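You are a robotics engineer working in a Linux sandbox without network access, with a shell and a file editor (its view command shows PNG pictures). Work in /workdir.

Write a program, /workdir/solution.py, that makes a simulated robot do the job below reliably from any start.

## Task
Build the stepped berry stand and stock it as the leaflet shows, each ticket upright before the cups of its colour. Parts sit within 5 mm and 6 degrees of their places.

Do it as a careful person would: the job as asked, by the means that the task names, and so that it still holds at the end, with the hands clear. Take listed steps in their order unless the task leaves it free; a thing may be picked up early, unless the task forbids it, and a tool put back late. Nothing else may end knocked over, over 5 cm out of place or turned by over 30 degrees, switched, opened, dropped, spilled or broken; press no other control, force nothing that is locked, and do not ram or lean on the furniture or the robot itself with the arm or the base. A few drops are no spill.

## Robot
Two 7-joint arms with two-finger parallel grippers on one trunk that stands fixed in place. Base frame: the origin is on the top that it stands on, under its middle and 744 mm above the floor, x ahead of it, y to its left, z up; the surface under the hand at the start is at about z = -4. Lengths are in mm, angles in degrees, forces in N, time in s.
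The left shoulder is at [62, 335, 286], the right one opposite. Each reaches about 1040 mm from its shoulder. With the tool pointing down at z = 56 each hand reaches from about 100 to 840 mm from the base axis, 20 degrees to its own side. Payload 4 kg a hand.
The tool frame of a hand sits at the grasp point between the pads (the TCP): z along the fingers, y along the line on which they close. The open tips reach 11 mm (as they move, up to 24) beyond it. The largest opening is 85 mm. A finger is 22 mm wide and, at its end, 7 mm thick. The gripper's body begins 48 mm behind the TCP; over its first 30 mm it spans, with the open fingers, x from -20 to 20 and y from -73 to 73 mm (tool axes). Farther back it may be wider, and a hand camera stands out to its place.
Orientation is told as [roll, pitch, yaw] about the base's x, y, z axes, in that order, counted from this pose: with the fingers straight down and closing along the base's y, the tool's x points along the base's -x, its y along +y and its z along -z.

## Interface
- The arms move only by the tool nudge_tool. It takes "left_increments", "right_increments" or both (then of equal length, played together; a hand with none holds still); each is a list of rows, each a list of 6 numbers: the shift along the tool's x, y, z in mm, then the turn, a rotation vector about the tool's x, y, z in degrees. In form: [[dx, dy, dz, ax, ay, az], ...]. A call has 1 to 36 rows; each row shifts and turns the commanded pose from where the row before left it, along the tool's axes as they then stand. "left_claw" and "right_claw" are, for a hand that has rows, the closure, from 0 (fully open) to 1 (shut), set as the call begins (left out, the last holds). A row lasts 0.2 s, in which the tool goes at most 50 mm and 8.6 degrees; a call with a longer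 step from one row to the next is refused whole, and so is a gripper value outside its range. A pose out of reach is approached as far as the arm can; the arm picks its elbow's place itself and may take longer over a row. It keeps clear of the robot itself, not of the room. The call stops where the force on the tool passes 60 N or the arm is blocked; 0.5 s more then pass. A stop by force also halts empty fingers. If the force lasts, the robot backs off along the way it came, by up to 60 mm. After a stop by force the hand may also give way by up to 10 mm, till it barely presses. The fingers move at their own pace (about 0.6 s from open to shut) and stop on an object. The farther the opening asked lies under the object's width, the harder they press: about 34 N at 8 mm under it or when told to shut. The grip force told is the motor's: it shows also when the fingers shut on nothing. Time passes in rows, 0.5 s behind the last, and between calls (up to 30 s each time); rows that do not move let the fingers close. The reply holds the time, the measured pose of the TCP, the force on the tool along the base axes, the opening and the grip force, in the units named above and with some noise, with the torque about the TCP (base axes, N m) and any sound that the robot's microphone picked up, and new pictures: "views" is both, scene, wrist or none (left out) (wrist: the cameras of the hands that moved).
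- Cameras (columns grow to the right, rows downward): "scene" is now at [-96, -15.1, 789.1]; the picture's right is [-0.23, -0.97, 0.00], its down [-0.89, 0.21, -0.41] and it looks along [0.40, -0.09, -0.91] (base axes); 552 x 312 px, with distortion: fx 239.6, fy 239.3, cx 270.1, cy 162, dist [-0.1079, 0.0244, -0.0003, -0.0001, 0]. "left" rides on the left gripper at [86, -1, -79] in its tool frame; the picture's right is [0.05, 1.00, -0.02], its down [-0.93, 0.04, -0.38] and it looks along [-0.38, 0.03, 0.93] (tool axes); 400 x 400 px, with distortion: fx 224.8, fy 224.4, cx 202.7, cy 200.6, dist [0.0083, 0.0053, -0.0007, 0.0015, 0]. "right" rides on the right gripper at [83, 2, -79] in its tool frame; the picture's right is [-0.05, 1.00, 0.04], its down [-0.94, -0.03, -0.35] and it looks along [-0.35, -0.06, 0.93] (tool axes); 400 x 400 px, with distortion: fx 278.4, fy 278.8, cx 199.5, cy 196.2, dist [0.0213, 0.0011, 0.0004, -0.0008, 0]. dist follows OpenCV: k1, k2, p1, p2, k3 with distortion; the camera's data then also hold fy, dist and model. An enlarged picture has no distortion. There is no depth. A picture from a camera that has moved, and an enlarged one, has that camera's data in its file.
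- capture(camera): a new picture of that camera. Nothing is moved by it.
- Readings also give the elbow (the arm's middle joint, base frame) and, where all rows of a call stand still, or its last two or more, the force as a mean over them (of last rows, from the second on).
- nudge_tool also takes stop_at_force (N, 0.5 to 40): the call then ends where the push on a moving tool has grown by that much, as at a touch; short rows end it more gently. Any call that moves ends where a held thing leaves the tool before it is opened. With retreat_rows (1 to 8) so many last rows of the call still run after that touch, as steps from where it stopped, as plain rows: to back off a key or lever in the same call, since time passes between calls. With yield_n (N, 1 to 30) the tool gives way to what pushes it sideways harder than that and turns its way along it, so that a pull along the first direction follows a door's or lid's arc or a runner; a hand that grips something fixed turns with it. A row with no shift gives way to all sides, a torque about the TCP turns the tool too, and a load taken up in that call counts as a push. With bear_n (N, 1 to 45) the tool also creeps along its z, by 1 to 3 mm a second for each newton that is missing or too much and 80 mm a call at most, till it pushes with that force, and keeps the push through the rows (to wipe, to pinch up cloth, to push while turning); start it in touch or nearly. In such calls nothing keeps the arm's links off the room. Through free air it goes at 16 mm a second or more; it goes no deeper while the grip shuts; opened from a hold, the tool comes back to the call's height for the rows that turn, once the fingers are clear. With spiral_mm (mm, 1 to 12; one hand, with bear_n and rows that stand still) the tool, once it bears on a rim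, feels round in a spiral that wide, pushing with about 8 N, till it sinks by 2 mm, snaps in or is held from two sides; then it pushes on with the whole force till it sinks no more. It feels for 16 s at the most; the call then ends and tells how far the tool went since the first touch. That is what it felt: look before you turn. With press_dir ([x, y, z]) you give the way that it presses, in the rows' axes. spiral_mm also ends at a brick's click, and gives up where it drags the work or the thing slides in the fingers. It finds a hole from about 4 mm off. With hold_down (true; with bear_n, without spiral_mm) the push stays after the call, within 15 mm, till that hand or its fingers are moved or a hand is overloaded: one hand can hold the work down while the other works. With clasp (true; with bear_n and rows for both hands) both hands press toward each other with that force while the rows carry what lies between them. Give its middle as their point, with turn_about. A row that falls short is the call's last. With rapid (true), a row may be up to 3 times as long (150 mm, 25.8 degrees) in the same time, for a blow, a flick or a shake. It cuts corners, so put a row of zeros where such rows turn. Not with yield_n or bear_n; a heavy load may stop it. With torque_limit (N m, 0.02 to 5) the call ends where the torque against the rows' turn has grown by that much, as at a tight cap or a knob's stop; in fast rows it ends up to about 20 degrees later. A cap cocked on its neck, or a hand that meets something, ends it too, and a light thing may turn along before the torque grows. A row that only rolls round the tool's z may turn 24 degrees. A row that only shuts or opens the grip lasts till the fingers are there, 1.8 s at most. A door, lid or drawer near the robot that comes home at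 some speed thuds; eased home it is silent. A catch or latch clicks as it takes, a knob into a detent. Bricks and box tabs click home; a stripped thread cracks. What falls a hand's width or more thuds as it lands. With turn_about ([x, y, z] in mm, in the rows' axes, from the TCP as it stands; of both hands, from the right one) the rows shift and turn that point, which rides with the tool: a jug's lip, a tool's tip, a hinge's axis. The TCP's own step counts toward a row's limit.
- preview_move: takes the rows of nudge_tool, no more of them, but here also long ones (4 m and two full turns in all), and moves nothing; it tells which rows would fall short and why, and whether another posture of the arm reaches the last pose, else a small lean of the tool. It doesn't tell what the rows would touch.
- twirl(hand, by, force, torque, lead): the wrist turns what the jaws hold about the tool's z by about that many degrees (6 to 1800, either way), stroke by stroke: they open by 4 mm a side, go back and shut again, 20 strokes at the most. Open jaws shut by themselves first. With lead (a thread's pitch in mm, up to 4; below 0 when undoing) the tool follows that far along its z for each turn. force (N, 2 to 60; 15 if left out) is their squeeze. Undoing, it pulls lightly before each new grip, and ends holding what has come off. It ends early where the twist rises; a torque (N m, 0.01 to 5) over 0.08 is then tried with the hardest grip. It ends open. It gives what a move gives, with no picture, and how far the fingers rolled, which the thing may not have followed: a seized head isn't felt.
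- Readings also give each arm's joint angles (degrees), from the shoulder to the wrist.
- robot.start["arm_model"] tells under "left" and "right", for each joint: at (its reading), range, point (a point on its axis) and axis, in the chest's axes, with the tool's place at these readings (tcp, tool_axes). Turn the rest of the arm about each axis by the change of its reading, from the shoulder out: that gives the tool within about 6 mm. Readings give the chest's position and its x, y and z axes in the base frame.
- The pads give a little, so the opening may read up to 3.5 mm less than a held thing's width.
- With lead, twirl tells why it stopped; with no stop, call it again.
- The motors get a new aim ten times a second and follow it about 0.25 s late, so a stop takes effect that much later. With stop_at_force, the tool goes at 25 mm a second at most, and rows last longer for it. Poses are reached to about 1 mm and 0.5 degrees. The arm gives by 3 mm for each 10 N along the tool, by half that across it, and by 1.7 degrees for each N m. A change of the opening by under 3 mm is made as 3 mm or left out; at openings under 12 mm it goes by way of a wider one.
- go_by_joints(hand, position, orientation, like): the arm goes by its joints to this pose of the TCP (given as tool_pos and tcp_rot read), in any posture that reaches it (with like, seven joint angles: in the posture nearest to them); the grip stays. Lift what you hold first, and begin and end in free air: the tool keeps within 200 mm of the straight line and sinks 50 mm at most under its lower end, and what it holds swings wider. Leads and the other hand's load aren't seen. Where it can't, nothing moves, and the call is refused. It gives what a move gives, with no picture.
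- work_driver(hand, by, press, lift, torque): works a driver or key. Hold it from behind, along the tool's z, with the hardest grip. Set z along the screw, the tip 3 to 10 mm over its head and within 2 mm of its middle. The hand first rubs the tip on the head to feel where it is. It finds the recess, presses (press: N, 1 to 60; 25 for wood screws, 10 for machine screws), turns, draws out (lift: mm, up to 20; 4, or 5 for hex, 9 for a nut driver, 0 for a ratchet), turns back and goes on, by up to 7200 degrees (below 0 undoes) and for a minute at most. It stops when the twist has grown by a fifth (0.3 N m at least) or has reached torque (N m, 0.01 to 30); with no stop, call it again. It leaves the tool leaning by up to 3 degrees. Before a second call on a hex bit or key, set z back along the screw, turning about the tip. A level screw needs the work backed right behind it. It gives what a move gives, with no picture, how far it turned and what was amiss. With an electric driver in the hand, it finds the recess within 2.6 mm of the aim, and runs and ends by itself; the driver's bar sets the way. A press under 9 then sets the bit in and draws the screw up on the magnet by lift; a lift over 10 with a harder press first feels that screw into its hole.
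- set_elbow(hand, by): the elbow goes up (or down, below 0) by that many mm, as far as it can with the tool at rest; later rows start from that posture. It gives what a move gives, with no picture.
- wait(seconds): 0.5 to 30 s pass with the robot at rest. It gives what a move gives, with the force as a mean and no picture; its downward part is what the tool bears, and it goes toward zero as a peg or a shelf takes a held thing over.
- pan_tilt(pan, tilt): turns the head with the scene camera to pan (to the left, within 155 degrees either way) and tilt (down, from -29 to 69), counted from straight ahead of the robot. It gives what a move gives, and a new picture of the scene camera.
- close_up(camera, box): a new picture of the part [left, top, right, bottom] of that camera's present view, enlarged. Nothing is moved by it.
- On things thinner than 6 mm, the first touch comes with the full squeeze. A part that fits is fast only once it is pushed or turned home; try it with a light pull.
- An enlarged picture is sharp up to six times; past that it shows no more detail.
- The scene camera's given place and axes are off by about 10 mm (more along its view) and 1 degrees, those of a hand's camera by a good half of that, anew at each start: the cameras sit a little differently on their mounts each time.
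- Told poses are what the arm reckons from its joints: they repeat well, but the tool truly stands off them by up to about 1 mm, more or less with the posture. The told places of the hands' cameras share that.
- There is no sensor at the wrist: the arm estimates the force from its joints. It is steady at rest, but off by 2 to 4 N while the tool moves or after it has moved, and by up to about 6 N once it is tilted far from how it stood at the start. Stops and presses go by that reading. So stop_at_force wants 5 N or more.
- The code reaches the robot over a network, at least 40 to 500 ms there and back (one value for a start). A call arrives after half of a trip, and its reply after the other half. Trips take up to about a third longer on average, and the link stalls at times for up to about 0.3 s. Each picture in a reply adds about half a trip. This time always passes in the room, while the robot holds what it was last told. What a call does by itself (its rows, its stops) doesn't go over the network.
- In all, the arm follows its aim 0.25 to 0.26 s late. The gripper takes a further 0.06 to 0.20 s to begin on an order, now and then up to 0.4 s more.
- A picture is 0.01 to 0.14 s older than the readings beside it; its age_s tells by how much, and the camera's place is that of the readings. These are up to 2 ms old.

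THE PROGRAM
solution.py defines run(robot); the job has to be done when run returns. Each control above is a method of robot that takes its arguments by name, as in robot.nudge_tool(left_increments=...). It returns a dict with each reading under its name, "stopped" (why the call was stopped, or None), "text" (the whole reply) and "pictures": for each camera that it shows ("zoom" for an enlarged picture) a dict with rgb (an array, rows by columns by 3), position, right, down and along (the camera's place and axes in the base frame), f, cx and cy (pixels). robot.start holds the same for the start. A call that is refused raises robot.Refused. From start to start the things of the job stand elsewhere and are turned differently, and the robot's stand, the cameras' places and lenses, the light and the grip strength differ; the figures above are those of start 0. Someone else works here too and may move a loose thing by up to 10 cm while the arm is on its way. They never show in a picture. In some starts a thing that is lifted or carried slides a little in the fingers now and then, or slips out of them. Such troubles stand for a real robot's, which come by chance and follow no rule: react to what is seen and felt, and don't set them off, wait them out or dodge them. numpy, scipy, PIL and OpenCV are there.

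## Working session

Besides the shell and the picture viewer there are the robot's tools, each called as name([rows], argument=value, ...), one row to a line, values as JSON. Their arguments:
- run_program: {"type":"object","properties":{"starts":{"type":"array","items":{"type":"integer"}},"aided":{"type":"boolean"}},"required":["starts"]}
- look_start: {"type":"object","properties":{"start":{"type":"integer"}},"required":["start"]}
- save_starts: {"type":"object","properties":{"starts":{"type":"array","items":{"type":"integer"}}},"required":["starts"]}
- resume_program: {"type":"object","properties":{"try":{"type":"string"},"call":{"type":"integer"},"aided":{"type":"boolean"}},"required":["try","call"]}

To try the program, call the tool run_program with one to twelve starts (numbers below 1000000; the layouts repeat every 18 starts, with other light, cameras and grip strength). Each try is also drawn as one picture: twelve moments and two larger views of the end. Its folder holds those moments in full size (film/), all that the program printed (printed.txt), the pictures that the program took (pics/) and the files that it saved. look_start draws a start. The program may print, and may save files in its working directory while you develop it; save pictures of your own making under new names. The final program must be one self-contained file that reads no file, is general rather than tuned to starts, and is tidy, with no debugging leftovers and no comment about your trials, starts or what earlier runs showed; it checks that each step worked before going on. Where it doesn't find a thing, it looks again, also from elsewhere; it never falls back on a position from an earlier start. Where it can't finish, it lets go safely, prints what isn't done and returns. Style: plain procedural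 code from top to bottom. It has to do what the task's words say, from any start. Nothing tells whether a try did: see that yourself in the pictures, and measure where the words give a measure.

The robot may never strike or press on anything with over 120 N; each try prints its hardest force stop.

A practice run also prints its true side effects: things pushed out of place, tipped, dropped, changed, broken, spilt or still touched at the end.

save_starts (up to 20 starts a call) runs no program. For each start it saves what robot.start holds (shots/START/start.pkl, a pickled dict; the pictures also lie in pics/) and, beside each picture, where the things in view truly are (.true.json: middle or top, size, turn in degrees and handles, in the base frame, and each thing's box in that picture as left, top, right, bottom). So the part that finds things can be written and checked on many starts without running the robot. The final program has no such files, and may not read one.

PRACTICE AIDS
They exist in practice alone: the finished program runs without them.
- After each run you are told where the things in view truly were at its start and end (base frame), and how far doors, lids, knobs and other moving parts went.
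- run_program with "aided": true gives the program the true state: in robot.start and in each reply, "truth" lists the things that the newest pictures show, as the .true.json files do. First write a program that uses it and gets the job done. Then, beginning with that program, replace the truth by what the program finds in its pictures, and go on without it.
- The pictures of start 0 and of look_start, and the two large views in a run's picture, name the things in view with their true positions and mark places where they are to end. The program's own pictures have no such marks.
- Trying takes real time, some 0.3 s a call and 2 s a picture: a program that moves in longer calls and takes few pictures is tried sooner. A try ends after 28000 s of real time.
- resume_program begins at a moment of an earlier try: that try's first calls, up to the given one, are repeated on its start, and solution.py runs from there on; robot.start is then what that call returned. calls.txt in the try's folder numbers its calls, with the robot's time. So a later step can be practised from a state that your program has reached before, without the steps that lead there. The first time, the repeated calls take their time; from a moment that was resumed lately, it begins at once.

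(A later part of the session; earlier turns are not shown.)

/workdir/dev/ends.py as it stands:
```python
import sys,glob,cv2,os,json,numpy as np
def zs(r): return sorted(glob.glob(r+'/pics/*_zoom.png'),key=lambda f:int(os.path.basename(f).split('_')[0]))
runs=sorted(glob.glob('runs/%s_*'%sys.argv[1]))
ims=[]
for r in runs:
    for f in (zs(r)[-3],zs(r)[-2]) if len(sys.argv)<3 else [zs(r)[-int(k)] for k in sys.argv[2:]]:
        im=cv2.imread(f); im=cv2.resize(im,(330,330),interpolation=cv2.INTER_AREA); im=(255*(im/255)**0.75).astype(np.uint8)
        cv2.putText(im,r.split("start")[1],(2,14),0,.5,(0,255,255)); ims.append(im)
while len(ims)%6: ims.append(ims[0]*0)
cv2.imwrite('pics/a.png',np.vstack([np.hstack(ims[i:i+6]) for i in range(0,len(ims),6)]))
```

run_program(starts=[72008,72004,72006], aided=false)

```text
start 72008: the program ran to its end; ended at 378 s after 231 calls; force stops 0; side effects: none; picture: runs/084_start72008/film.png
truly, at the start (base frame, mm): grooved plinth middle [396.0, 38.0, 14.0], turned -21.0 degrees; stepped side middle [576.0, 355.0, 56.0], turned 73.0 degrees; stepped side middle [620.0, 342.0, 56.0], turned 73.0 degrees; cup tread middle [207.0, 398.0, 4.0], turned -121.0 degrees; cup tread middle [373.0, 366.0, 4.0], turned -96.0 degrees; cup tread middle [474.0, 421.0, 4.0], turned -109.0 degrees; cranberry cup middle [166.0, -338.0, 28.0], turned -75.0 degrees; cranberry cup middle [576.0, -322.0, 28.0], turned -45.0 degrees; cranberry cup middle [375.0, -246.0, 28.0], turned -57.0 degrees; cranberry ticket middle [446.0, -271.0, 20.0], turned -96.0 degrees; blueberry cup middle [111.0, 93.0, 28.0], turned -148.0 degrees; blueberry cup middle [341.0, -196.0, 28.0], turned -163.0 degrees; blueberry cup middle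 [297.0, -364.0, 28.0], turned -156.0 degrees; blueberry ticket middle [439.0, -339.0, 20.0], turned 84.0 degrees; gooseberry cup middle [209.0, 136.0, 28.0], turned -40.0 degrees; gooseberry cup middle [255.0, -217.0, 28.0], turned 61.0 degrees
truly, at the end (base frame, mm): grooved plinth middle [396.0, 38.0, 14.0], turned -21.0 degrees; stepped side middle [507.0, 6.0, 56.0], turned 69.0 degrees; stepped side middle [293.0, 88.0, 56.0], turned 69.0 degrees; cup tread middle [421.0, 104.0, 101.0], turned 159.0 degrees; cup tread middle [378.0, -9.0, 42.0], turned 159.0 degrees; cup tread middle [400.0, 47.0, 71.0], turned 159.0 degrees; cranberry cup middle [166.0, -338.0, 28.0], turned -75.0 degrees; cranberry cup middle [576.0, -322.0, 28.0], turned -45.0 degrees; cranberry cup middle [375.0, -246.0, 28.0], turned -57.0 degrees; cranberry ticket middle [446.0, -271.0, 20.0], turned -96.0 degrees; blueberry cup middle [111.0, 93.0, 28.0], turned -148.0 degrees; blueberry cup middle [341.0, -196.0, 28.0], turned -163.0 degrees; blueberry cup middle [297.0, -364.0, 28.0], turned -156.0 degrees; blueberry ticket middle [439.0, -339.0, 20.0], turned 84.0 degrees; gooseberry cup middle [209.0, 136.0, 28.0], turned -40.0 degrees; gooseberry cup middle [255.0, -217.0, 28.0], turned 61.0 degrees
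h117:0.98 h85:0.90 h59:0.89 h117:0.96 h84:0.88 h59:0.80 h117:0.94 h85:0.88 h60:0.78 The stand is built and stocked.

start 72004: the program ran to its end; ended at 373 s after 228 calls; force stops 0; side effects: none; picture: runs/084_start72004/film.png
truly, at the start (base frame, mm): grooved plinth middle [350.0, -39.0, 9.0], turned -80.0 degrees; stepped side middle [487.0, 298.0, 57.0], turned 81.0 degrees; stepped side middle [538.0, 290.0, 57.0], turned 81.0 degrees; cup tread middle [72.0, 213.0, -2.0], turned -178.0 degrees; cup tread middle [304.0, 300.0, -2.0], turned -89.0 degrees; cup tread middle [382.0, 334.0, -2.0], turned -88.0 degrees; cranberry cup middle [360.0, -263.0, 26.0], turned 150.0 degrees; cranberry cup middle [428.0, -342.0, 26.0], turned -64.0 degrees; cranberry cup middle [331.0, -486.0, 26.0], turned 69.0 degrees; cranberry ticket middle [509.0, -314.0, 16.0], turned -83.0 degrees; blueberry cup middle [448.0, -472.0, 26.0], turned -64.0 degrees; blueberry cup middle [122.0, -191.0, 26.0], turned -145.0 degrees; blueberry cup middle [566.0, -248.0, 26.0], turned -153.0 degrees; blueberry ticket middle [499.0, -237.0, 17.0], turned -83.0 degrees; gooseberry cup middle [111.0, 14.0, 26.0], turned -54.0 degrees; gooseberry cup middle [330.0, -375.0, 26.0], turned -143.0 degrees
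truly, at the end (base frame, mm): grooved plinth middle [350.0, -39.0, 9.0], turned -80.0 degrees; stepped side middle [382.0, -165.0, 57.0], turned 9.0 degrees; stepped side middle [340.0, 91.0, 57.0], turned 10.0 degrees; cup tread middle [429.0, -25.0, 108.0], turned 100.0 degrees; cup tread middle [361.0, -38.0, 75.0], turned 99.0 degrees; cup tread middle [293.0, -48.0, 41.0], turned -80.0 degrees; cranberry cup middle [360.0, -263.0, 26.0], turned 150.0 degrees; cranberry cup middle [428.0, -342.0, 26.0], turned -64.0 degrees; cranberry cup middle [331.0, -486.0, 26.0], turned 69.0 degrees; cranberry ticket middle [509.0, -314.0, 16.0], turned -83.0 degrees; blueberry cup middle [448.0, -472.0, 26.0], turned -64.0 degrees; blueberry cup middle [122.0, -191.0, 26.0], turned -145.0 degrees; blueberry cup middle [566.0, -248.0, 26.0], turned -153.0 degrees; blueberry ticket middle [499.0, -237.0, 17.0], turned -83.0 degrees; gooseberry cup middle [111.0, 14.0, 26.0], turned -54.0 degrees; gooseberry cup middle [330.0, -375.0, 26.0], turned -143.0 degrees
h123:1.00 h91:0.99 h65:0.98 h116:0.96 h84:0.94 h58:1.00 h116:0.98 h84:0.96 h57:0.98 The stand is built and stocked.

start 72006: the program ran to its end; ended at 489 s after 244 calls; force stops 0; side effects: none; picture: runs/084_start72006/film.png
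truly, at the start (base frame, mm): grooved plinth middle [263.0, 53.0, 14.0], turned -94.0 degrees; stepped side middle [441.0, 205.0, 59.0], turned 88.0 degrees; stepped side middle [490.0, 204.0, 59.0], turned 88.0 degrees; cup tread middle [171.0, 457.0, 3.0], turned 90.0 degrees; cup tread middle [294.0, 359.0, 3.0], turned -89.0 degrees; cup tread middle [391.0, 361.0, 3.0], turned -99.0 degrees; cranberry cup middle [194.0, -277.0, 29.0], turned -80.0 degrees; cranberry cup middle [339.0, -446.0, 29.0], turned 23.0 degrees; cranberry cup middle [559.0, -266.0, 29.0], turned 162.0 degrees; cranberry ticket middle [406.0, -256.0, 20.0], turned -93.0 degrees; blueberry cup middle [226.0, -165.0, 29.0], turned -106.0 degrees; blueberry cup middle [-10.0, -194.0, 29.0], turned 32.0 degrees; blueberry cup middle [430.0, -64.0, 29.0], turned -80.0 degrees; blueberry ticket middle [410.0, -184.0, 21.0], turned -93.0 degrees; gooseberry cup middle [342.0, -383.0, 29.0], turned 162.0 degrees; gooseberry cup middle [101.0, -166.0, 29.0], turned 80.0 degrees
truly, at the end (base frame, mm): grooved plinth middle [263.0, 53.0, 14.0], turned -94.0 degrees; stepped side middle [283.0, 172.0, 59.0], turned -4.0 degrees; stepped side middle [266.0, -69.0, 59.0], turned -4.0 degrees; cup tread middle [339.0, 48.0, 106.0], turned -94.0 degrees; cup tread middle [274.0, 52.0, 75.0], turned 86.0 degrees; cup tread middle [210.0, 57.0, 44.0], turned 86.0 degrees; cranberry cup middle [194.0, -277.0, 29.0], turned -80.0 degrees; cranberry cup middle [339.0, -446.0, 29.0], turned 23.0 degrees; cranberry cup middle [559.0, -266.0, 29.0], turned 162.0 degrees; cranberry ticket middle [406.0, -256.0, 20.0], turned -93.0 degrees; blueberry cup middle [226.0, -165.0, 29.0], turned -106.0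 degrees; blueberry cup middle [-10.0, -194.0, 29.0], turned 32.0 degrees; blueberry cup middle [430.0, -64.0, 29.0], turned -80.0 degrees; blueberry ticket middle [410.0, -184.0, 21.0], turned -93.0 degrees; gooseberry cup middle [342.0, -383.0, 29.0], turned 162.0 degrees; gooseberry cup middle [101.0, -166.0, 29.0], turned 80.0 degrees
h121:0.97 h88:0.91 h63:0.88 h121:1.00 h89:0.95 h62:0.91 h121:0.99 h89:0.95 h63:0.89 The stand is built and stocked.
```

```bash
cd /workdir && cp dev/final_v6.py solution.py
```

```text
(no output)
```

run_program(starts=[90000,90002,90003,90004,90005,90007,90008,90009,90013,90014,90015,90017], aided=false)

```text
start 90000: the program ran to its end; ended at 1289 s after 911 calls; force stops 0; side effects: none; picture: runs/085_start90000/film.png
truly, at the start (base frame, mm): grooved plinth middle [284.0, -54.0, 13.0], turned 79.0 degrees; stepped side middle [573.0, 243.0, 60.0], turned 91.0 degrees; stepped side middle [623.0, 244.0, 60.0], turned 91.0 degrees; cup tread middle [240.0, 306.0, 2.0], turned -100.0 degrees; cup tread middle [396.0, 281.0, 2.0], turned -94.0 degrees; cup tread middle [483.0, 219.0, 2.0], turned -101.0 degrees; cranberry cup middle [508.0, -92.0, 29.0], turned -59.0 degrees; cranberry cup middle [223.0, -445.0, 29.0], turned -78.0 degrees; cranberry ticket middle [434.0, -314.0, 20.0], turned -96.0 degrees; blueberry cup middle [-14.0, -230.0, 29.0], turned 25.0 degrees; blueberry cup middle [522.0, -497.0, 29.0], turned 37.0 degrees; blueberry ticket middle [426.0, -389.0, 20.0], turned 84.0 degrees; gooseberry cup middle [355.0, -320.0, 29.0], turned 167.0 degrees; gooseberry cup middle [266.0, -332.0, 29.0], turned 93.0 degrees; gooseberry cup middle [531.0, 30.0, 29.0], turned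 74.0 degrees; gooseberry ticket middle [441.0, -240.0, 20.0], turned 84.0 degrees
truly, at the end (base frame, mm): grooved plinth middle [284.0, -54.0, 13.0], turned 79.0 degrees; stepped side middle [251.0, -176.0, 60.0], turned 169.0 degrees; stepped side middle [296.0, 72.0, 60.0], turned 169.0 degrees; cup tread middle [208.0, -39.0, 109.0], turned -101.0 degrees; cup tread middle [274.0, -51.0, 77.0], turned -100.0 degrees; cup tread middle [340.0, -64.0, 44.0], turned -100.0 degrees; cranberry cup middle [194.0, -113.0, 140.0], turned 138.0 degrees; cranberry cup middle [325.0, -138.0, 75.0], turned -84.0 degrees; cranberry cup middle [260.0, -127.0, 108.0], turned -6.0 degrees; cranberry ticket middle [379.0, -149.0, 38.0], turned -100.0 degrees; blueberry cup middle [207.0, -39.0, 140.0], turned 24.0 degrees; blueberry cup middle [274.0, -51.0, 108.0], turned -126.0 degrees; blueberry cup middle [340.0, -64.0, 75.0], turned -33.0 degrees; blueberry ticket middle [393.0, -74.0, 38.0], turned -100.0 degrees; gooseberry cup middle [353.0, 10.0, 75.0], turned -174.0 degrees; gooseberry cup middle [222.0, 35.0, 140.0], turned -8.0 degrees
The stand is built and stocked.

start 90002: the program ran to its end; ended at 2170 s after 1267 calls; force stops 0; side effects: none; picture: runs/085_start90002/film.png
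truly, at the start (base frame, mm): grooved plinth middle [351.0, -73.0, 7.0], turned -94.0 degrees; stepped side middle [538.0, 266.0, 54.0], turned 76.0 degrees; stepped side middle [587.0, 254.0, 54.0], turned 76.0 degrees; cup tread middle [192.0, 274.0, -3.0], turned -89.0 degrees; cup tread middle [292.0, 244.0, -3.0], turned -88.0 degrees; cup tread middle [423.0, 271.0, -3.0], turned -94.0 degrees; cranberry cup middle [343.0, -589.0, 23.0], turned 58.0 degrees; cranberry cup middle [517.0, -126.0, 23.0], turned 57.0 degrees; cranberry cup middle [566.0, -366.0, 23.0], turned 5.0 degrees; cranberry ticket middle [453.0, -357.0, 14.0], turned -98.0 degrees; blueberry cup middle [266.0, -439.0, 23.0], turned -133.0 degrees; blueberry cup middle [531.0, -480.0, 23.0], turned -178.0 degrees; blueberry ticket middle [442.0, -431.0, 14.0], turned 82.0 degrees; gooseberry cup middle [265.0, -323.0, 23.0], turned 143.0 degrees; gooseberry cup middle [357.0, -315.0, 23.0], turned 99.0 degrees; gooseberry cup middle [115.0, -242.0, 23.0], turned -97.0 degrees
truly, at the end (base frame, mm): grooved plinth middle [351.0, -73.0, 7.0], turned -94.0 degrees; stepped side middle [353.0, -198.0, 54.0], turned -4.0 degrees; stepped side middle [371.0, 50.0, 54.0], turned -4.0 degrees; cup tread middle [428.0, -79.0, 102.0], turned 86.0 degrees; cup tread middle [362.0, -74.0, 70.0], turned -95.0 degrees; cup tread middle [296.0, -69.0, 38.0], turned -94.0 degrees; cranberry cup middle [369.0, 0.0, 101.0], turned 50.0 degrees; cranberry cup middle [303.0, 5.0, 69.0], turned 171.0 degrees; cranberry cup middle [434.0, -6.0, 133.0], turned 71.0 degrees; cranberry ticket middle [248.0, 9.0, 32.0], turned 86.0 degrees; blueberry cup middle [429.0, -80.0, 133.0], turned -89.0 degrees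; blueberry cup middle [295.0, -69.0, 69.0], turned -27.0 degrees; blueberry cup middle [362.0, -75.0, 101.0], turned 104.0 degrees; blueberry ticket middle [242.0, -64.0, 33.0], turned 86.0 degrees; gooseberry cup middle [290.0, -143.0, 69.0], turned 125.0 degrees; gooseberry cup middle [357.0, -147.0, 101.0], turned -161.0 degrees
Trying again: stopped (right hand): the held thing left the tool; the commanded pose is now the measured one.
On raising the right hand: the red cup slipped out.
Trying again: the blue cup is not where it was.
Trying again: the green cup slipped out.
The stand is built and stocked.

start 90003: the program ran to its end; ended at 2406 s after 1329 calls; force stops 0; side effects: none; picture: runs/085_start90003/film.png
truly, at the start (base frame, mm): grooved plinth middle [305.0, -252.0, 14.0], turned 178.0 degrees; stepped side middle [532.0, 79.0, 63.0], turned 77.0 degrees; stepped side middle [585.0, 67.0, 63.0], turned 77.0 degrees; cup tread middle [174.0, 109.0, 2.0], turned 84.0 degrees; cup tread middle [314.0, 65.0, 2.0], turned -95.0 degrees; cup tread middle [421.0, 105.0, 2.0], turned -92.0 degrees; cranberry cup middle [-36.0, -458.0, 31.0], turned 92.0 degrees; cranberry cup middle [88.0, -450.0, 31.0], turned -148.0 degrees; cranberry cup middle [312.0, -590.0, 31.0], turned -139.0 degrees; cranberry ticket middle [399.0, -539.0, 21.0], turned -98.0 degrees; blueberry cup middle [372.0, -736.0, 31.0], turned 28.0 degrees; blueberry cup middle [84.0, -595.0, 31.0], turned -106.0 degrees; blueberry cup middle [531.0, -567.0, 31.0], turned -6.0 degrees; blueberry ticket middle [410.0, -461.0, 21.0], turned 82.0 degrees; gooseberry cup middle [219.0, -526.0, 31.0], turned 14.0 degrees; gooseberry cup middle [341.0,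 -461.0, 31.0], turned 49.0 degrees
truly, at the end (base frame, mm): grooved plinth middle [305.0, -252.0, 14.0], turned 178.0 degrees; stepped side middle [173.0, -259.0, 63.0], turned -92.0 degrees; stepped side middle [438.0, -269.0, 63.0], turned -92.0 degrees; cup tread middle [303.0, -335.0, 115.0], turned -2.0 degrees; cup tread middle [305.0, -264.0, 81.0], turned -2.0 degrees; cup tread middle [307.0, -194.0, 46.0], turned -2.0 degrees; cranberry cup middle [385.0, -267.0, 113.0], turned -110.0 degrees; cranberry cup middle [382.0, -337.0, 147.0], turned -79.0 degrees; cranberry cup middle [386.0, -197.0, 79.0], turned -45.0 degrees; cranberry ticket middle [390.0, -140.0, 40.0], turned 178.0 degrees; blueberry cup middle [307.0, -194.0, 79.0], turned 86.0 degrees; blueberry cup middle [303.0, -334.0, 147.0], turned -68.0 degrees; blueberry cup middle [305.0, -264.0, 113.0], turned 125.0 degrees; blueberry ticket middle [309.0, -135.0, 40.0], turned 178.0 degrees; gooseberry cup middle [225.0, -261.0, 113.0], turned 112.0 degrees; gooseberry cup middle [229.0, -191.0, 79.0], turned 126.0 degrees
Trying again: the green ticket slipped out.
Trying again: the green ticket cannot be set down as it is held.
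The stand is built and stocked.

start 90004: the program ran to its end; ended at 1938 s after 1401 calls; force stops 0; side effects: none; picture: runs/085_start90004/film.png
truly, at the start (base frame, mm): grooved plinth middle [350.0, -39.0, 9.0], turned -80.0 degrees; stepped side middle [487.0, 298.0, 57.0], turned 81.0 degrees; stepped side middle [538.0, 290.0, 57.0], turned 81.0 degrees; cup tread middle [72.0, 213.0, -2.0], turned -178.0 degrees; cup tread middle [304.0, 300.0, -2.0], turned -89.0 degrees; cup tread middle [382.0, 334.0, -2.0], turned -88.0 degrees; cranberry cup middle [360.0, -263.0, 26.0], turned 150.0 degrees; cranberry cup middle [428.0, -342.0, 26.0], turned -64.0 degrees; cranberry cup middle [331.0, -486.0, 26.0], turned 69.0 degrees; cranberry ticket middle [509.0, -314.0, 16.0], turned -83.0 degrees; blueberry cup middle [448.0, -472.0, 26.0], turned -64.0 degrees; blueberry cup middle [122.0, -191.0, 26.0], turned -145.0 degrees; blueberry cup middle [566.0, -248.0, 26.0], turned -153.0 degrees; blueberry ticket middle [499.0, -237.0, 17.0], turned -83.0 degrees; gooseberry cup middle [111.0, 14.0, 26.0], turned -54.0 degrees; gooseberry cup middle [330.0, -375.0, 26.0], turned -143.0 degrees
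truly, at the end (base frame, mm): grooved plinth middle [350.0, -39.0, 9.0], turned -80.0 degrees; stepped side middle [382.0, -165.0, 57.0], turned 9.0 degrees; stepped side middle [340.0, 91.0, 57.0], turned 10.0 degrees; cup tread middle [428.0, -26.0, 108.0], turned -81.0 degrees; cup tread middle [293.0, -48.0, 41.0], turned -81.0 degrees; cup tread middle [361.0, -37.0, 75.0], turned -81.0 degrees; cranberry cup middle [416.0, 51.0, 140.0], turned -131.0 degrees; cranberry cup middle [279.0, 28.0, 73.0], turned 94.0 degrees; cranberry cup middle [348.0, 40.0, 107.0], turned 106.0 degrees; cranberry ticket middle [226.0, 18.0, 35.0], turned -80.0 degrees; blueberry cup middle [428.0, -25.0, 140.0], turned 17.0 degrees; blueberry cup middle [293.0, -47.0, 73.0], turned 89.0 degrees; blueberry cup middle [360.0, -37.0, 107.0], turned -38.0 degrees; blueberry ticket middle [237.0, -59.0, 35.0], turned 100.0 degrees; gooseberry cup middle [374.0, -114.0, 107.0], turned -88.0 degrees; gooseberry cup middle [306.0, -124.0, 73.0], turned -136.0 degrees
Trying again: the fingers did not get hold of the red cup.
The stand is built and stocked.

start 90005: the program ran to its end; ended at 1713 s after 1126 calls; force stops 0; side effects: none; picture: runs/085_start90005/film.png
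truly, at the start (base frame, mm): grooved plinth middle [353.0, -22.0, 16.0], turned -77.0 degrees; stepped side middle [435.0, 386.0, 59.0], turned 91.0 degrees; stepped side middle [482.0, 387.0, 59.0], turned 91.0 degrees; cup tread middle [71.0, 203.0, 6.0], turned -170.0 degrees; cup tread middle [271.0, 281.0, 6.0], turned -79.0 degrees; cup tread middle [340.0, 320.0, 6.0], turned -77.0 degrees; cranberry cup middle [235.0, -433.0, 31.0], turned 126.0 degrees; cranberry cup middle [353.0, -447.0, 31.0], turned -79.0 degrees; cranberry cup middle [154.0, -322.0, 31.0], turned 87.0 degrees; cranberry ticket middle [519.0, -263.0, 22.0], turned -77.0 degrees; blueberry cup middle [409.0, -261.0, 31.0], turned -163.0 degrees; blueberry cup middle [628.0, -278.0, 31.0], turned 86.0 degrees; blueberry cup middle [133.0, -131.0, 31.0], turned -124.0 degrees; blueberry ticket middle [503.0, -196.0, 22.0], turned -77.0 degrees; gooseberry cup middle [330.0, -306.0, 31.0], turned 16.0 degrees; gooseberry cup middle [240.0, -220.0, 31.0], turned -133.0 degrees
truly, at the end (base frame, mm): grooved plinth middle [352.0, -22.0, 16.0], turned -77.0 degrees; stepped side middle [389.0, -132.0, 59.0], turned 13.0 degrees; stepped side middle [336.0, 94.0, 59.0], turned 13.0 degrees; cup tread middle [421.0, -5.0, 104.0], turned -77.0 degrees; cup tread middle [302.0, -32.0, 44.0], turned -77.0 degrees; cup tread middle [362.0, -19.0, 74.0], turned -77.0 degrees; cranberry cup middle [346.0, 49.0, 103.0], turned -122.0 degrees; cranberry cup middle [286.0, 35.0, 73.0], turned -46.0 degrees; cranberry cup middle [404.0, 63.0, 133.0], turned 40.0 degrees; cranberry ticket middle [237.0, 23.0, 39.0], turned -77.0 degrees; blueberry cup middle [363.0, -17.0, 103.0], turned 21.0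 degrees; blueberry cup middle [421.0, -4.0, 133.0], turned 87.0 degrees; blueberry cup middle [303.0, -32.0, 73.0], turned 128.0 degrees; blueberry ticket middle [252.0, -45.0, 39.0], turned 103.0 degrees; gooseberry cup middle [438.0, -72.0, 133.0], turned 38.0 degrees; gooseberry cup middle [318.0, -100.0, 73.0], turned 112.0 degrees
The stand is built and stocked.

start 90007: the program ran to its end; ended at 1650 s after 1054 calls; force stops 0; side effects: none; picture: runs/085_start90007/film.png
truly, at the start (base frame, mm): grooved plinth middle [368.0, -36.0, 8.0], turned -97.0 degrees; stepped side middle [560.0, 278.0, 58.0], turned 63.0 degrees; stepped side middle [608.0, 254.0, 58.0], turned 63.0 degrees; cup tread middle [201.0, 293.0, -3.0], turned 81.0 degrees; cup tread middle [319.0, 358.0, -3.0], turned -102.0 degrees; cup tread middle [445.0, 294.0, -3.0], turned -105.0 degrees; cranberry cup middle [177.0, -87.0, 26.0], turned 75.0 degrees; cranberry cup middle [353.0, -294.0, 26.0], turned -91.0 degrees; cranberry cup middle [265.0, -329.0, 26.0], turned 169.0 degrees; cranberry ticket middle [439.0, -354.0, 16.0], turned -98.0 degrees; blueberry cup middle [531.0, -306.0, 26.0], turned 112.0 degrees; blueberry cup middle [609.0, -430.0, 26.0], turned 5.0 degrees; blueberry cup middle [174.0, -217.0, 26.0], turned 99.0 degrees; blueberry ticket middle [427.0, -433.0, 16.0], turned 82.0 degrees; gooseberry cup middle [147.0, 110.0, 26.0], turned -50.0 degrees; gooseberry cup middle [154.0, -368.0, 26.0], turned 163.0 degrees
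truly, at the end (base frame, mm): grooved plinth middle [369.0, -36.0, 8.0], turned -98.0 degrees; stepped side middle [364.0, -170.0, 58.0], turned -8.0 degrees; stepped side middle [398.0, 94.0, 58.0], turned -8.0 degrees; cup tread middle [451.0, -47.0, 110.0], turned 83.0 degrees; cup tread middle [381.0, -38.0, 76.0], turned -97.0 degrees; cup tread middle [312.0, -29.0, 41.0], turned 83.0 degrees; cranberry cup middle [390.0, 41.0, 109.0], turned 63.0 degrees; cranberry cup middle [323.0, 49.0, 74.0], turned 40.0 degrees; cranberry cup middle [461.0, 32.0, 143.0], turned -148.0 degrees; cranberry ticket middle [264.0, 58.0, 35.0], turned 83.0 degrees; blueberry cup middle [382.0, -38.0, 109.0], turned -174.0 degrees; blueberry cup middle [451.0, -48.0, 143.0], turned -33.0 degrees; blueberry cup middle [311.0, -28.0, 74.0], turned -30.0 degrees; blueberry ticket middle [253.0, -21.0, 35.0], turned 83.0 degrees; gooseberry cup middle [300.0, -108.0, 74.0], turned -134.0 degrees; gooseberry cup middle [441.0, -126.0, 143.0], turned -116.0 degrees
Trying again: the green cup is not where it was.
The stand is built and stocked.

start 90008: the program ran to its end; ended at 1507 s after 963 calls; force stops 0; side effects: none; picture: runs/085_start90008/film.png
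truly, at the start (base frame, mm): grooved plinth middle [396.0, 38.0, 14.0], turned -21.0 degrees; stepped side middle [576.0, 355.0, 56.0], turned 73.0 degrees; stepped side middle [620.0, 342.0, 56.0], turned 73.0 degrees; cup tread middle [207.0, 398.0, 4.0], turned -121.0 degrees; cup tread middle [373.0, 366.0, 4.0], turned -96.0 degrees; cup tread middle [474.0, 421.0, 4.0], turned -109.0 degrees; cranberry cup middle [166.0, -338.0, 28.0], turned -75.0 degrees; cranberry cup middle [576.0, -322.0, 28.0], turned -45.0 degrees; cranberry cup middle [375.0, -246.0, 28.0], turned -57.0 degrees; cranberry ticket middle [446.0, -271.0, 20.0], turned -96.0 degrees; blueberry cup middle [111.0, 93.0, 28.0], turned -148.0 degrees; blueberry cup middle [341.0, -196.0, 28.0], turned -163.0 degrees; blueberry cup middle [297.0, -364.0, 28.0], turned -156.0 degrees; blueberry ticket middle [439.0, -339.0, 20.0], turned 84.0 degrees; gooseberry cup middle [209.0, 136.0, 28.0], turned -40.0 degrees; gooseberry cup middle [255.0, -217.0, 28.0], turned 61.0 degrees
truly, at the end (base frame, mm): grooved plinth middle [396.0, 38.0, 14.0], turned -21.0 degrees; stepped side middle [507.0, 5.0, 56.0], turned 69.0 degrees; stepped side middle [293.0, 88.0, 56.0], turned 69.0 degrees; cup tread middle [421.0, 104.0, 101.0], turned 159.0 degrees; cup tread middle [400.0, 47.0, 71.0], turned 159.0 degrees; cup tread middle [378.0, -9.0, 42.0], turned 159.0 degrees; cranberry cup middle [358.0, 128.0, 129.0], turned -95.0 degrees; cranberry cup middle [336.0, 72.0, 100.0], turned -118.0 degrees; cranberry cup middle [314.0, 16.0, 70.0], turned -108.0 degrees; cranberry ticket middle [297.0, -31.0, 37.0], turned -21.0 degrees; blueberry cup middle [421.0, 104.0, 129.0], turned -68.0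 degrees; blueberry cup middle [378.0, -10.0, 70.0], turned 117.0 degrees; blueberry cup middle [400.0, 47.0, 100.0], turned 83.0 degrees; blueberry ticket middle [360.0, -57.0, 37.0], turned 159.0 degrees; gooseberry cup middle [486.0, 79.0, 129.0], turned -21.0 degrees; gooseberry cup middle [442.0, -34.0, 70.0], turned -7.0 degrees
The stand is built and stocked.

start 90009: the program ran to its end; ended at 1831 s after 1102 calls; force stops 0; side effects: none; picture: runs/085_start90009/film.png
truly, at the start (base frame, mm): grooved plinth middle [294.0, 150.0, 14.0], turned -90.0 degrees; stepped side middle [496.0, 464.0, 61.0], turned 102.0 degrees; stepped side middle [545.0, 474.0, 61.0], turned 102.0 degrees; cup tread middle [118.0, 518.0, 4.0], turned -139.0 degrees; cup tread middle [286.0, 525.0, 4.0], turned -93.0 degrees; cup tread middle [387.0, 523.0, 4.0], turned -99.0 degrees; cranberry cup middle [123.0, 87.0, 30.0], turned -117.0 degrees; cranberry cup middle [217.0, -112.0, 30.0], turned -162.0 degrees; cranberry cup middle [567.0, -165.0, 30.0], turned -98.0 degrees; cranberry ticket middle [416.0, -132.0, 21.0], turned -91.0 degrees; blueberry cup middle [307.0, -75.0, 30.0], turned -162.0 degrees; blueberry cup middle [530.0, -277.0, 30.0], turned -33.0 degrees; blueberry cup middle [212.0, -281.0, 30.0], turned -98.0 degrees; blueberry ticket middle [417.0, -58.0, 21.0], turned 89.0 degrees; gooseberry cup middle [247.0, -216.0, 30.0], turned -10.0 degrees; gooseberry cup middle [524.0, -39.0, 30.0], turned -6.0 degrees
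truly, at the end (base frame, mm): grooved plinth middle [295.0, 150.0, 14.0], turned -90.0 degrees; stepped side middle [305.0, 26.0, 61.0], turned 0.0 degrees; stepped side middle [307.0, 275.0, 61.0], turned 0.0 degrees; cup tread middle [372.0, 150.0, 109.0], turned 90.0 degrees; cup tread middle [307.0, 150.0, 77.0], turned 89.0 degrees; cup tread middle [240.0, 151.0, 45.0], turned 89.0 degrees; cranberry cup middle [373.0, 224.0, 140.0], turned -168.0 degrees; cranberry cup middle [242.0, 225.0, 76.0], turned -173.0 degrees; cranberry cup middle [307.0, 225.0, 108.0], turned -179.0 degrees; cranberry ticket middle [186.0, 226.0, 39.0], turned -90.0 degrees; blueberry cup middle [307.0, 149.0, 108.0], turned 49.0 degrees; blueberry cup middle [240.0, 151.0, 76.0], turned 134.0 degrees; blueberry cup middle [372.0, 150.0, 140.0], turned -168.0 degrees; blueberry ticket middle [185.0, 151.0, 40.0], turned 90.0 degrees; gooseberry cup middle [372.0, 76.0, 140.0], turned 48.0 degrees; gooseberry cup middle [306.0, 76.0, 108.0], turned -47.0 degrees
The stand is built and stocked.

start 90013: the program ran to its end; ended at 1704 s after 1003 calls; force stops 0; side effects: none; picture: runs/085_start90013/film.png
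truly, at the start (base frame, mm): grooved plinth middle [400.0, -39.0, 11.0], turned -88.0 degrees; stepped side middle [440.0, 339.0, 55.0], turned 72.0 degrees; stepped side middle [486.0, 324.0, 55.0], turned 72.0 degrees; cup tread middle [87.0, 125.0, 1.0], turned -78.0 degrees; cup tread middle [216.0, 244.0, 1.0], turned -80.0 degrees; cup tread middle [315.0, 301.0, 1.0], turned -83.0 degrees; cranberry cup middle [283.0, -502.0, 26.0], turned 87.0 degrees; cranberry cup middle [636.0, -374.0, 26.0], turned 28.0 degrees; cranberry cup middle [118.0, -199.0, 26.0], turned -89.0 degrees; cranberry ticket middle [493.0, -316.0, 17.0], turned -90.0 degrees; blueberry cup middle [596.0, -258.0, 26.0], turned -68.0 degrees; blueberry cup middle [197.0, -109.0, 26.0], turned 110.0 degrees; blueberry cup middle [414.0, -437.0, 26.0], turned 80.0 degrees; blueberry ticket middle [493.0, -245.0, 17.0], turned -90.0 degrees; gooseberry cup middle [340.0, -253.0, 26.0], turned 63.0 degrees; gooseberry cup middle [345.0, -407.0, 26.0], turned 144.0 degrees
truly, at the end (base frame, mm): grooved plinth middle [400.0, -39.0, 11.0], turned -88.0 degrees; stepped side middle [413.0, -159.0, 55.0], turned 1.0 degrees; stepped side middle [408.0, 81.0, 55.0], turned 1.0 degrees; cup tread middle [410.0, -39.0, 71.0], turned -89.0 degrees; cup tread middle [473.0, -38.0, 102.0], turned -89.0 degrees; cup tread middle [346.0, -40.0, 40.0], turned -89.0 degrees; cranberry cup middle [346.0, 30.0, 70.0], turned 96.0 degrees; cranberry cup middle [409.0, 32.0, 101.0], turned -21.0 degrees; cranberry cup middle [473.0, 33.0, 132.0], turned -87.0 degrees; cranberry ticket middle [293.0, 29.0, 35.0], turned 91.0 degrees; blueberry cup middle [410.0, -39.0, 101.0], turned 13.0 degrees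; blueberry cup middle [345.0, -41.0, 70.0], turned 3.0 degrees; blueberry cup middle [474.0, -37.0, 132.0], turned 174.0 degrees; blueberry ticket middle [295.0, -42.0, 35.0], turned 91.0 degrees; gooseberry cup middle [475.0, -109.0, 132.0], turned 86.0 degrees; gooseberry cup middle [346.0, -112.0, 70.0], turned -102.0 degrees
Trying again: the tread is not where it was.
The stand is built and stocked.

start 90014: the program ran to its end; ended at 2103 s after 1253 calls; force stops 0; side effects: none; picture: runs/085_start90014/film.png
truly, at the start (base frame, mm): grooved plinth middle [227.0, 125.0, 17.0], turned -5.0 degrees; stepped side middle [559.0, 425.0, 62.0], turned 76.0 degrees; stepped side middle [607.0, 413.0, 62.0], turned 76.0 degrees; cup tread middle [141.0, 432.0, 6.0], turned 2.0 degrees; cup tread middle [340.0, 444.0, 6.0], turned -98.0 degrees; cup tread middle [435.0, 375.0, 6.0], turned -105.0 degrees; cranberry cup middle [506.0, -23.0, 32.0], turned -2.0 degrees; cranberry cup middle [319.0, -313.0, 32.0], turned 157.0 degrees; cranberry cup middle [175.0, -92.0, 32.0], turned 164.0 degrees; cranberry ticket middle [427.0, -235.0, 23.0], turned -96.0 degrees; blueberry cup middle [410.0, 116.0, 32.0], turned 100.0 degrees; blueberry cup middle [184.0, -386.0, 32.0], turned -71.0 degrees; blueberry cup middle [416.0, -51.0, 32.0], turned 146.0 degrees; blueberry ticket middle [435.0, -163.0, 23.0], turned 84.0 degrees; gooseberry cup middle [261.0, -132.0, 32.0], turned 6.0 degrees; gooseberry cup middle [399.0, -423.0, 32.0], turned -131.0 degrees
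truly, at the end (base frame, mm): grooved plinth middle [227.0, 125.0, 17.0], turned -4.0 degrees; stepped side middle [349.0, 126.0, 62.0], turned 86.0 degrees; stepped side middle [107.0, 146.0, 62.0], turned 86.0 degrees; cup tread middle [234.0, 200.0, 109.0], turned -4.0 degrees; cup tread middle [223.0, 71.0, 47.0], turned 175.0 degrees; cup tread middle [229.0, 136.0, 78.0], turned -5.0 degrees; cranberry cup middle [157.0, 141.0, 108.0], turned 13.0 degrees; cranberry cup middle [161.0, 206.0, 139.0], turned -179.0 degrees; cranberry cup middle [151.0, 77.0, 77.0], turned 132.0 degrees; cranberry ticket middle [146.0, 23.0, 41.0], turned -4.0 degrees; blueberry cup middle [228.0, 136.0, 108.0], turned 37.0 degrees; blueberry cup middle [234.0, 200.0, 139.0], turned -137.0 degrees; blueberry cup middle [223.0, 72.0, 77.0], turned 39.0 degrees; blueberry ticket middle [219.0, 18.0, 41.0], turned 176.0 degrees; gooseberry cup middle [296.0, 65.0, 77.0], turned -16.0 degrees; gooseberry cup middle [305.0, 195.0, 139.0], turned -149.0 degrees
Trying again: the tread is not where it was.
Trying again: stopped (left hand): the held thing left the tool; the commanded pose is now the measured one.
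On raising the left hand: the green cup slipped out.
The stand is built and stocked.

start 90015: the program ran to its end; ended at 1479 s after 939 calls; force stops 0; side effects: none; picture: runs/085_start90015/film.png
truly, at the start (base frame, mm): grooved plinth middle [346.0, -192.0, 13.0], turned -89.0 degrees; stepped side middle [474.0, 135.0, 62.0], turned 92.0 degrees; stepped side middle [528.0, 137.0, 62.0], turned 92.0 degrees; cup tread middle [146.0, -17.0, 1.0], turned -108.0 degrees; cup tread middle [305.0, 157.0, 1.0], turned -89.0 degrees; cup tread middle [402.0, 154.0, 1.0], turned 90.0 degrees; cranberry cup middle [655.0, -604.0, 30.0], turned 153.0 degrees; cranberry cup middle [142.0, -213.0, 30.0], turned 13.0 degrees; cranberry cup middle [355.0, -397.0, 30.0], turned -104.0 degrees; cranberry ticket middle [476.0, -503.0, 20.0], turned -90.0 degrees; blueberry cup middle [345.0, -668.0, 30.0], turned -108.0 degrees; blueberry cup middle [254.0, -447.0, 30.0], turned 9.0 degrees; blueberry ticket middle [476.0, -423.0, 20.0], turned 90.0 degrees; gooseberry cup middle [550.0, -336.0, 30.0], turned -43.0 degrees; gooseberry cup middle [324.0, -522.0, 30.0], turned -164.0 degrees; gooseberry ticket middle [476.0, -583.0, 20.0], turned 90.0 degrees
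truly, at the end (base frame, mm): grooved plinth middle [346.0, -192.0, 13.0], turned -89.0 degrees; stepped side middle [360.0, -326.0, 62.0], turned 1.0 degrees; stepped side middle [357.0, -58.0, 62.0], turned 1.0 degrees; cup tread middle [358.0, -191.0, 80.0], turned -89.0 degrees; cup tread middle [286.0, -192.0, 46.0], turned -89.0 degrees; cup tread middle [429.0, -190.0, 115.0], turned 91.0 degrees; cranberry cup middle [285.0, -112.0, 79.0], turned -17.0 degrees; cranberry cup middle [427.0, -111.0, 148.0], turned 33.0 degrees; cranberry cup middle [357.0, -112.0, 113.0], turned -32.0 degrees; cranberry ticket middle [227.0, -113.0, 40.0], turned -89.0 degrees; blueberry cup middle [429.0, -190.0, 148.0], turned 107.0 degrees; blueberry cup middle [358.0, -192.0, 113.0], turned -121.0 degrees; blueberry cup middle [286.0, -192.0, 79.0], turned 64.0 degrees; blueberry ticket middle [229.0, -193.0, 40.0], turned -89.0 degrees; gooseberry cup middle [359.0, -271.0, 113.0], turned 18.0 degrees; gooseberry cup middle [289.0, -273.0, 79.0], turned 25.0 degrees
Trying again: the green cup is not where it was.
The stand is built and stocked.

start 90017: the program ran to its end; ended at 1515 s after 1118 calls; force stops 0; side effects: none; picture: runs/085_start90017/film.png
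truly, at the start (base frame, mm): grooved plinth middle [403.0, 43.0, 15.0], turned 174.0 degrees; stepped side middle [564.0, 348.0, 64.0], turned 91.0 degrees; stepped side middle [617.0, 349.0, 64.0], turned 91.0 degrees; cup tread middle [179.0, 373.0, 4.0], turned -96.0 degrees; cup tread middle [394.0, 390.0, 4.0], turned -107.0 degrees; cup tread middle [476.0, 358.0, 4.0], turned -102.0 degrees; cranberry cup middle [191.0, -391.0, 32.0], turned -169.0 degrees; cranberry cup middle [561.0, -329.0, 32.0], turned 24.0 degrees; cranberry cup middle [395.0, -466.0, 32.0], turned -22.0 degrees; cranberry ticket middle [423.0, -255.0, 22.0], turned -102.0 degrees; blueberry cup middle [286.0, -203.0, 32.0], turned 93.0 degrees; blueberry cup middle [182.0, -246.0, 32.0], turned 153.0 degrees; blueberry cup middle [269.0, -323.0, 32.0], turned 42.0 degrees; blueberry ticket middle [439.0, -178.0, 22.0], turned 78.0 degrees; gooseberry cup middle [103.0, 128.0, 32.0], turned -44.0 degrees; gooseberry cup middle [136.0, -166.0, 32.0], turned 90.0 degrees
truly, at the end (base frame, mm): grooved plinth middle [403.0, 43.0, 15.0], turned 174.0 degrees; stepped side middle [271.0, 44.0, 64.0], turned -96.0 degrees; stepped side middle [534.0, 18.0, 64.0], turned -96.0 degrees; cup tread middle [395.0, -39.0, 115.0], turned 174.0 degrees; cup tread middle [403.0, 30.0, 81.0], turned 174.0 degrees; cup tread middle [409.0, 101.0, 47.0], turned -6.0 degrees; cranberry cup middle [488.0, 92.0, 80.0], turned -148.0 degrees; cranberry cup middle [474.0, -47.0, 148.0], turned 108.0 degrees; cranberry cup middle [482.0, 22.0, 114.0], turned 70.0 degrees; cranberry ticket middle [492.0, 151.0, 41.0], turned -6.0 degrees; blueberry cup middle [409.0, 100.0, 80.0], turned 176.0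 degrees; blueberry cup middle [396.0, -39.0, 148.0], turned 171.0 degrees; blueberry cup middle [404.0, 29.0, 114.0], turned 60.0 degrees; blueberry ticket middle [415.0, 157.0, 41.0], turned -6.0 degrees; gooseberry cup middle [325.0, 38.0, 114.0], turned 37.0 degrees; gooseberry cup middle [317.0, -32.0, 148.0], turned 93.0 degrees
Trying again: the tread slipped out.
Trying again: stopped (left hand): the held thing left the tool; the commanded pose is now the measured one.
On raising the left hand: the tread slipped out.
The stand is built and stocked.
```

```bash
cd /workdir && cmp solution.py dev/final_v6.py && cmp solution.py runs/085_start90003/solution.py && echo same && python3 dev/ends.py 085 1 && cp pics/a.png pics/b.png && python3 dev/ends.py 085 3 && cp pics/a.png pics/e.png && python3 dev/ends.py 083 1 2 3 && python3 -c "
import cv2,numpy as np
cv2.imwrite('pics/c.png',np.vstack([cv2.imread('pics/%s.png'%k) for k in 'bea']))"
cat > /tmp/m4.py <<'EOF'
src=open('/tmp/m2.py').read()
D='''D={72008:"397 38 14 -21;507 6 56 69;294 89 56 69;423 104 101 159;400 48 71 159;378 -9 42 159;358 130 129;315 15 70;336 72 100;297 -32 37 -21;423 104 129;379 -9 70;400 47 100;361 -57 37 159;487 80 129;442 -34 70",
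90000:"284 -54 13 79;251 -176 60 169;296 72 60 169;208 -39 109 -101;274 -51 77 -100;340 -64 44 -100;194 -113 140;325 -138 75;260 -127 108;379 -149 38 -100;207 -39 140;274 -51 108;340 -64 75;393 -74 38 -100;353 10 75;222 35 140",
90002:"351 -73 7 -94;353 -198 54 -4;371 50 54 -4;428 -79 102 86;362 -74 70 -95;296 -69 38 -94;369 0 101;303 5 69;434 -6 133;248 9 32 86;429 -80 133;295 -69 69;362 -75 101;242 -64 33 86;290 -143 69;357 -147 101",
90003:"305 -252 14 178;173 -259 63 -92;438 -269 63 -92;303 -335 115 -2;305 -264 81 -2;307 -194 46 -2;385 -267 113;382 -337 147;386 -197 79;390 -140 40 178;307 -194 79;303 -334 147;305 -264 113;309 -135 40 178;225 -261 113;229 -191 79",
90004:"350 -39 9 -80;382 -165 57 9;340 91 57 10;428 -26 108 -81;293 -48 41 -81;361 -37 75 -81;416 51 140;279 28 73;348 40 107;226 18 35 -80;428 -25 140;293 -47 73;360 -37 107;237 -59 35 100;374 -114 107;306 -124 73",
90005:"352 -22 16 -77;389 -132 59 13;336 94 59 13;421 -5 104 -77;302 -32 44 -77;362 -19 74 -77;346 49 103;286 35 73;404 63 133;237 23 39 -77;363 -17 103;421 -4 133;303 -32 73;252 -45 39 103;438 -72 133;318 -100 73",
90007:"369 -36 8 -98;364 -170 58 -8;398 94 58 -8;451 -47 110 83;381 -38 76 -97;312 -29 41 83;390 41 109;323 49 74;461 32 143;264 58 35 83;382 -38 109;451 -48 143;311 -28 74;253 -21 35 83;300 -108 74;441 -126 143",
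90008:"396 38 14 -21;507 5 56 69;293 88 56 69;421 104 101 159;400 47 71 159;378 -9 42 159;358 128 129;336 72 100;314 16 70;297 -31 37 -21;421 104 129;378 -10 70;400 47 100;360 -57 37 159;486 79 129;442 -34 70",
90009:"295 150 14 -90;305 26 61 0;307 275 61 0;372 150 109 90;307 150 77 89;240 151 45 89;373 224 140;242 225 76;307 225 108;186 226 39 -90;307 149 108;240 151 76;372 150 140;185 151 40 90;372 76 140;306 76 108",
90013:"400 -39 11 -88;413 -159 55 1;408 81 55 1;410 -39 71 -89;473 -38 102 -89;346 -40 40 -89;346 30 70;409 32 101;473 33 132;293 29 35 91;410 -39 101;345 -41 70;474 -37 132;295 -42 35 91;475 -109 132;346 -112 70",
90014:"227 125 17 -4;349 126 62 86;107 146 62 86;234 200 109 -4;223 71 47 175;229 136 78 -5;157 141 108;161 206 139;151 77 77;146 23 41 -4;228 136 108;234 200 139;223 72 77;219 18 41 176;296 65 77;305 195 139",
90015:"346 -192 13 -89;360 -326 62 1;357 -58 62 1;358 -191 80 -89;286 -192 46 -89;429 -190 115 91;285 -112 79;427 -111 148;357 -112 113;227 -113 40 -89;429 -190 148;358 -192 113;286 -192 79;229 -193 40 -89;359 -271 113;289 -273 79",
90017:"403 43 15 174;271 44 64 -96;534 18 64 -96;395 -39 115 174;403 30 81 174;409 101 47 -6;488 92 80;474 -47 148;482 22 114;492 151 41 -6;409 100 80;396 -39 148;404 29 114;415 157 41 -6;325 38 114;317 -32 148"}
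'''
a=src.index('D={'); b=src.index('rows=')
exec(src[:a]+D+src[b:])
EOF
python3 /tmp/m4.py; grep -c -E "DEV|pickle|open\(|truth|imwrite" solution.py
```

```text
same
72008 scale 0.928 worst 1.9 mm, 0 deg
90000 scale 1.023 worst 2.1 mm, 1 deg
90002 scale 1.009 worst 2.0 mm, 1 deg
90003 scale 1.076 worst 2.8 mm, 0 deg
90004 scale 1.053 worst 2.1 mm, 1 deg
90005 scale 0.942 worst 3.0 mm, 0 deg
90007 scale 1.080 worst 2.2 mm, 1 deg
90008 scale 0.932 worst 1.7 mm, 0 deg
90009 scale 1.011 worst 2.3 mm, 1 deg
90013 scale 0.974 worst 3.5 mm, 1 deg
90014 scale 0.985 worst 2.2 mm, 1 deg
90015 scale 1.088 worst 1.7 mm, 0 deg
90017 scale 1.073 worst 3.4 mm, 0 deg
0
```

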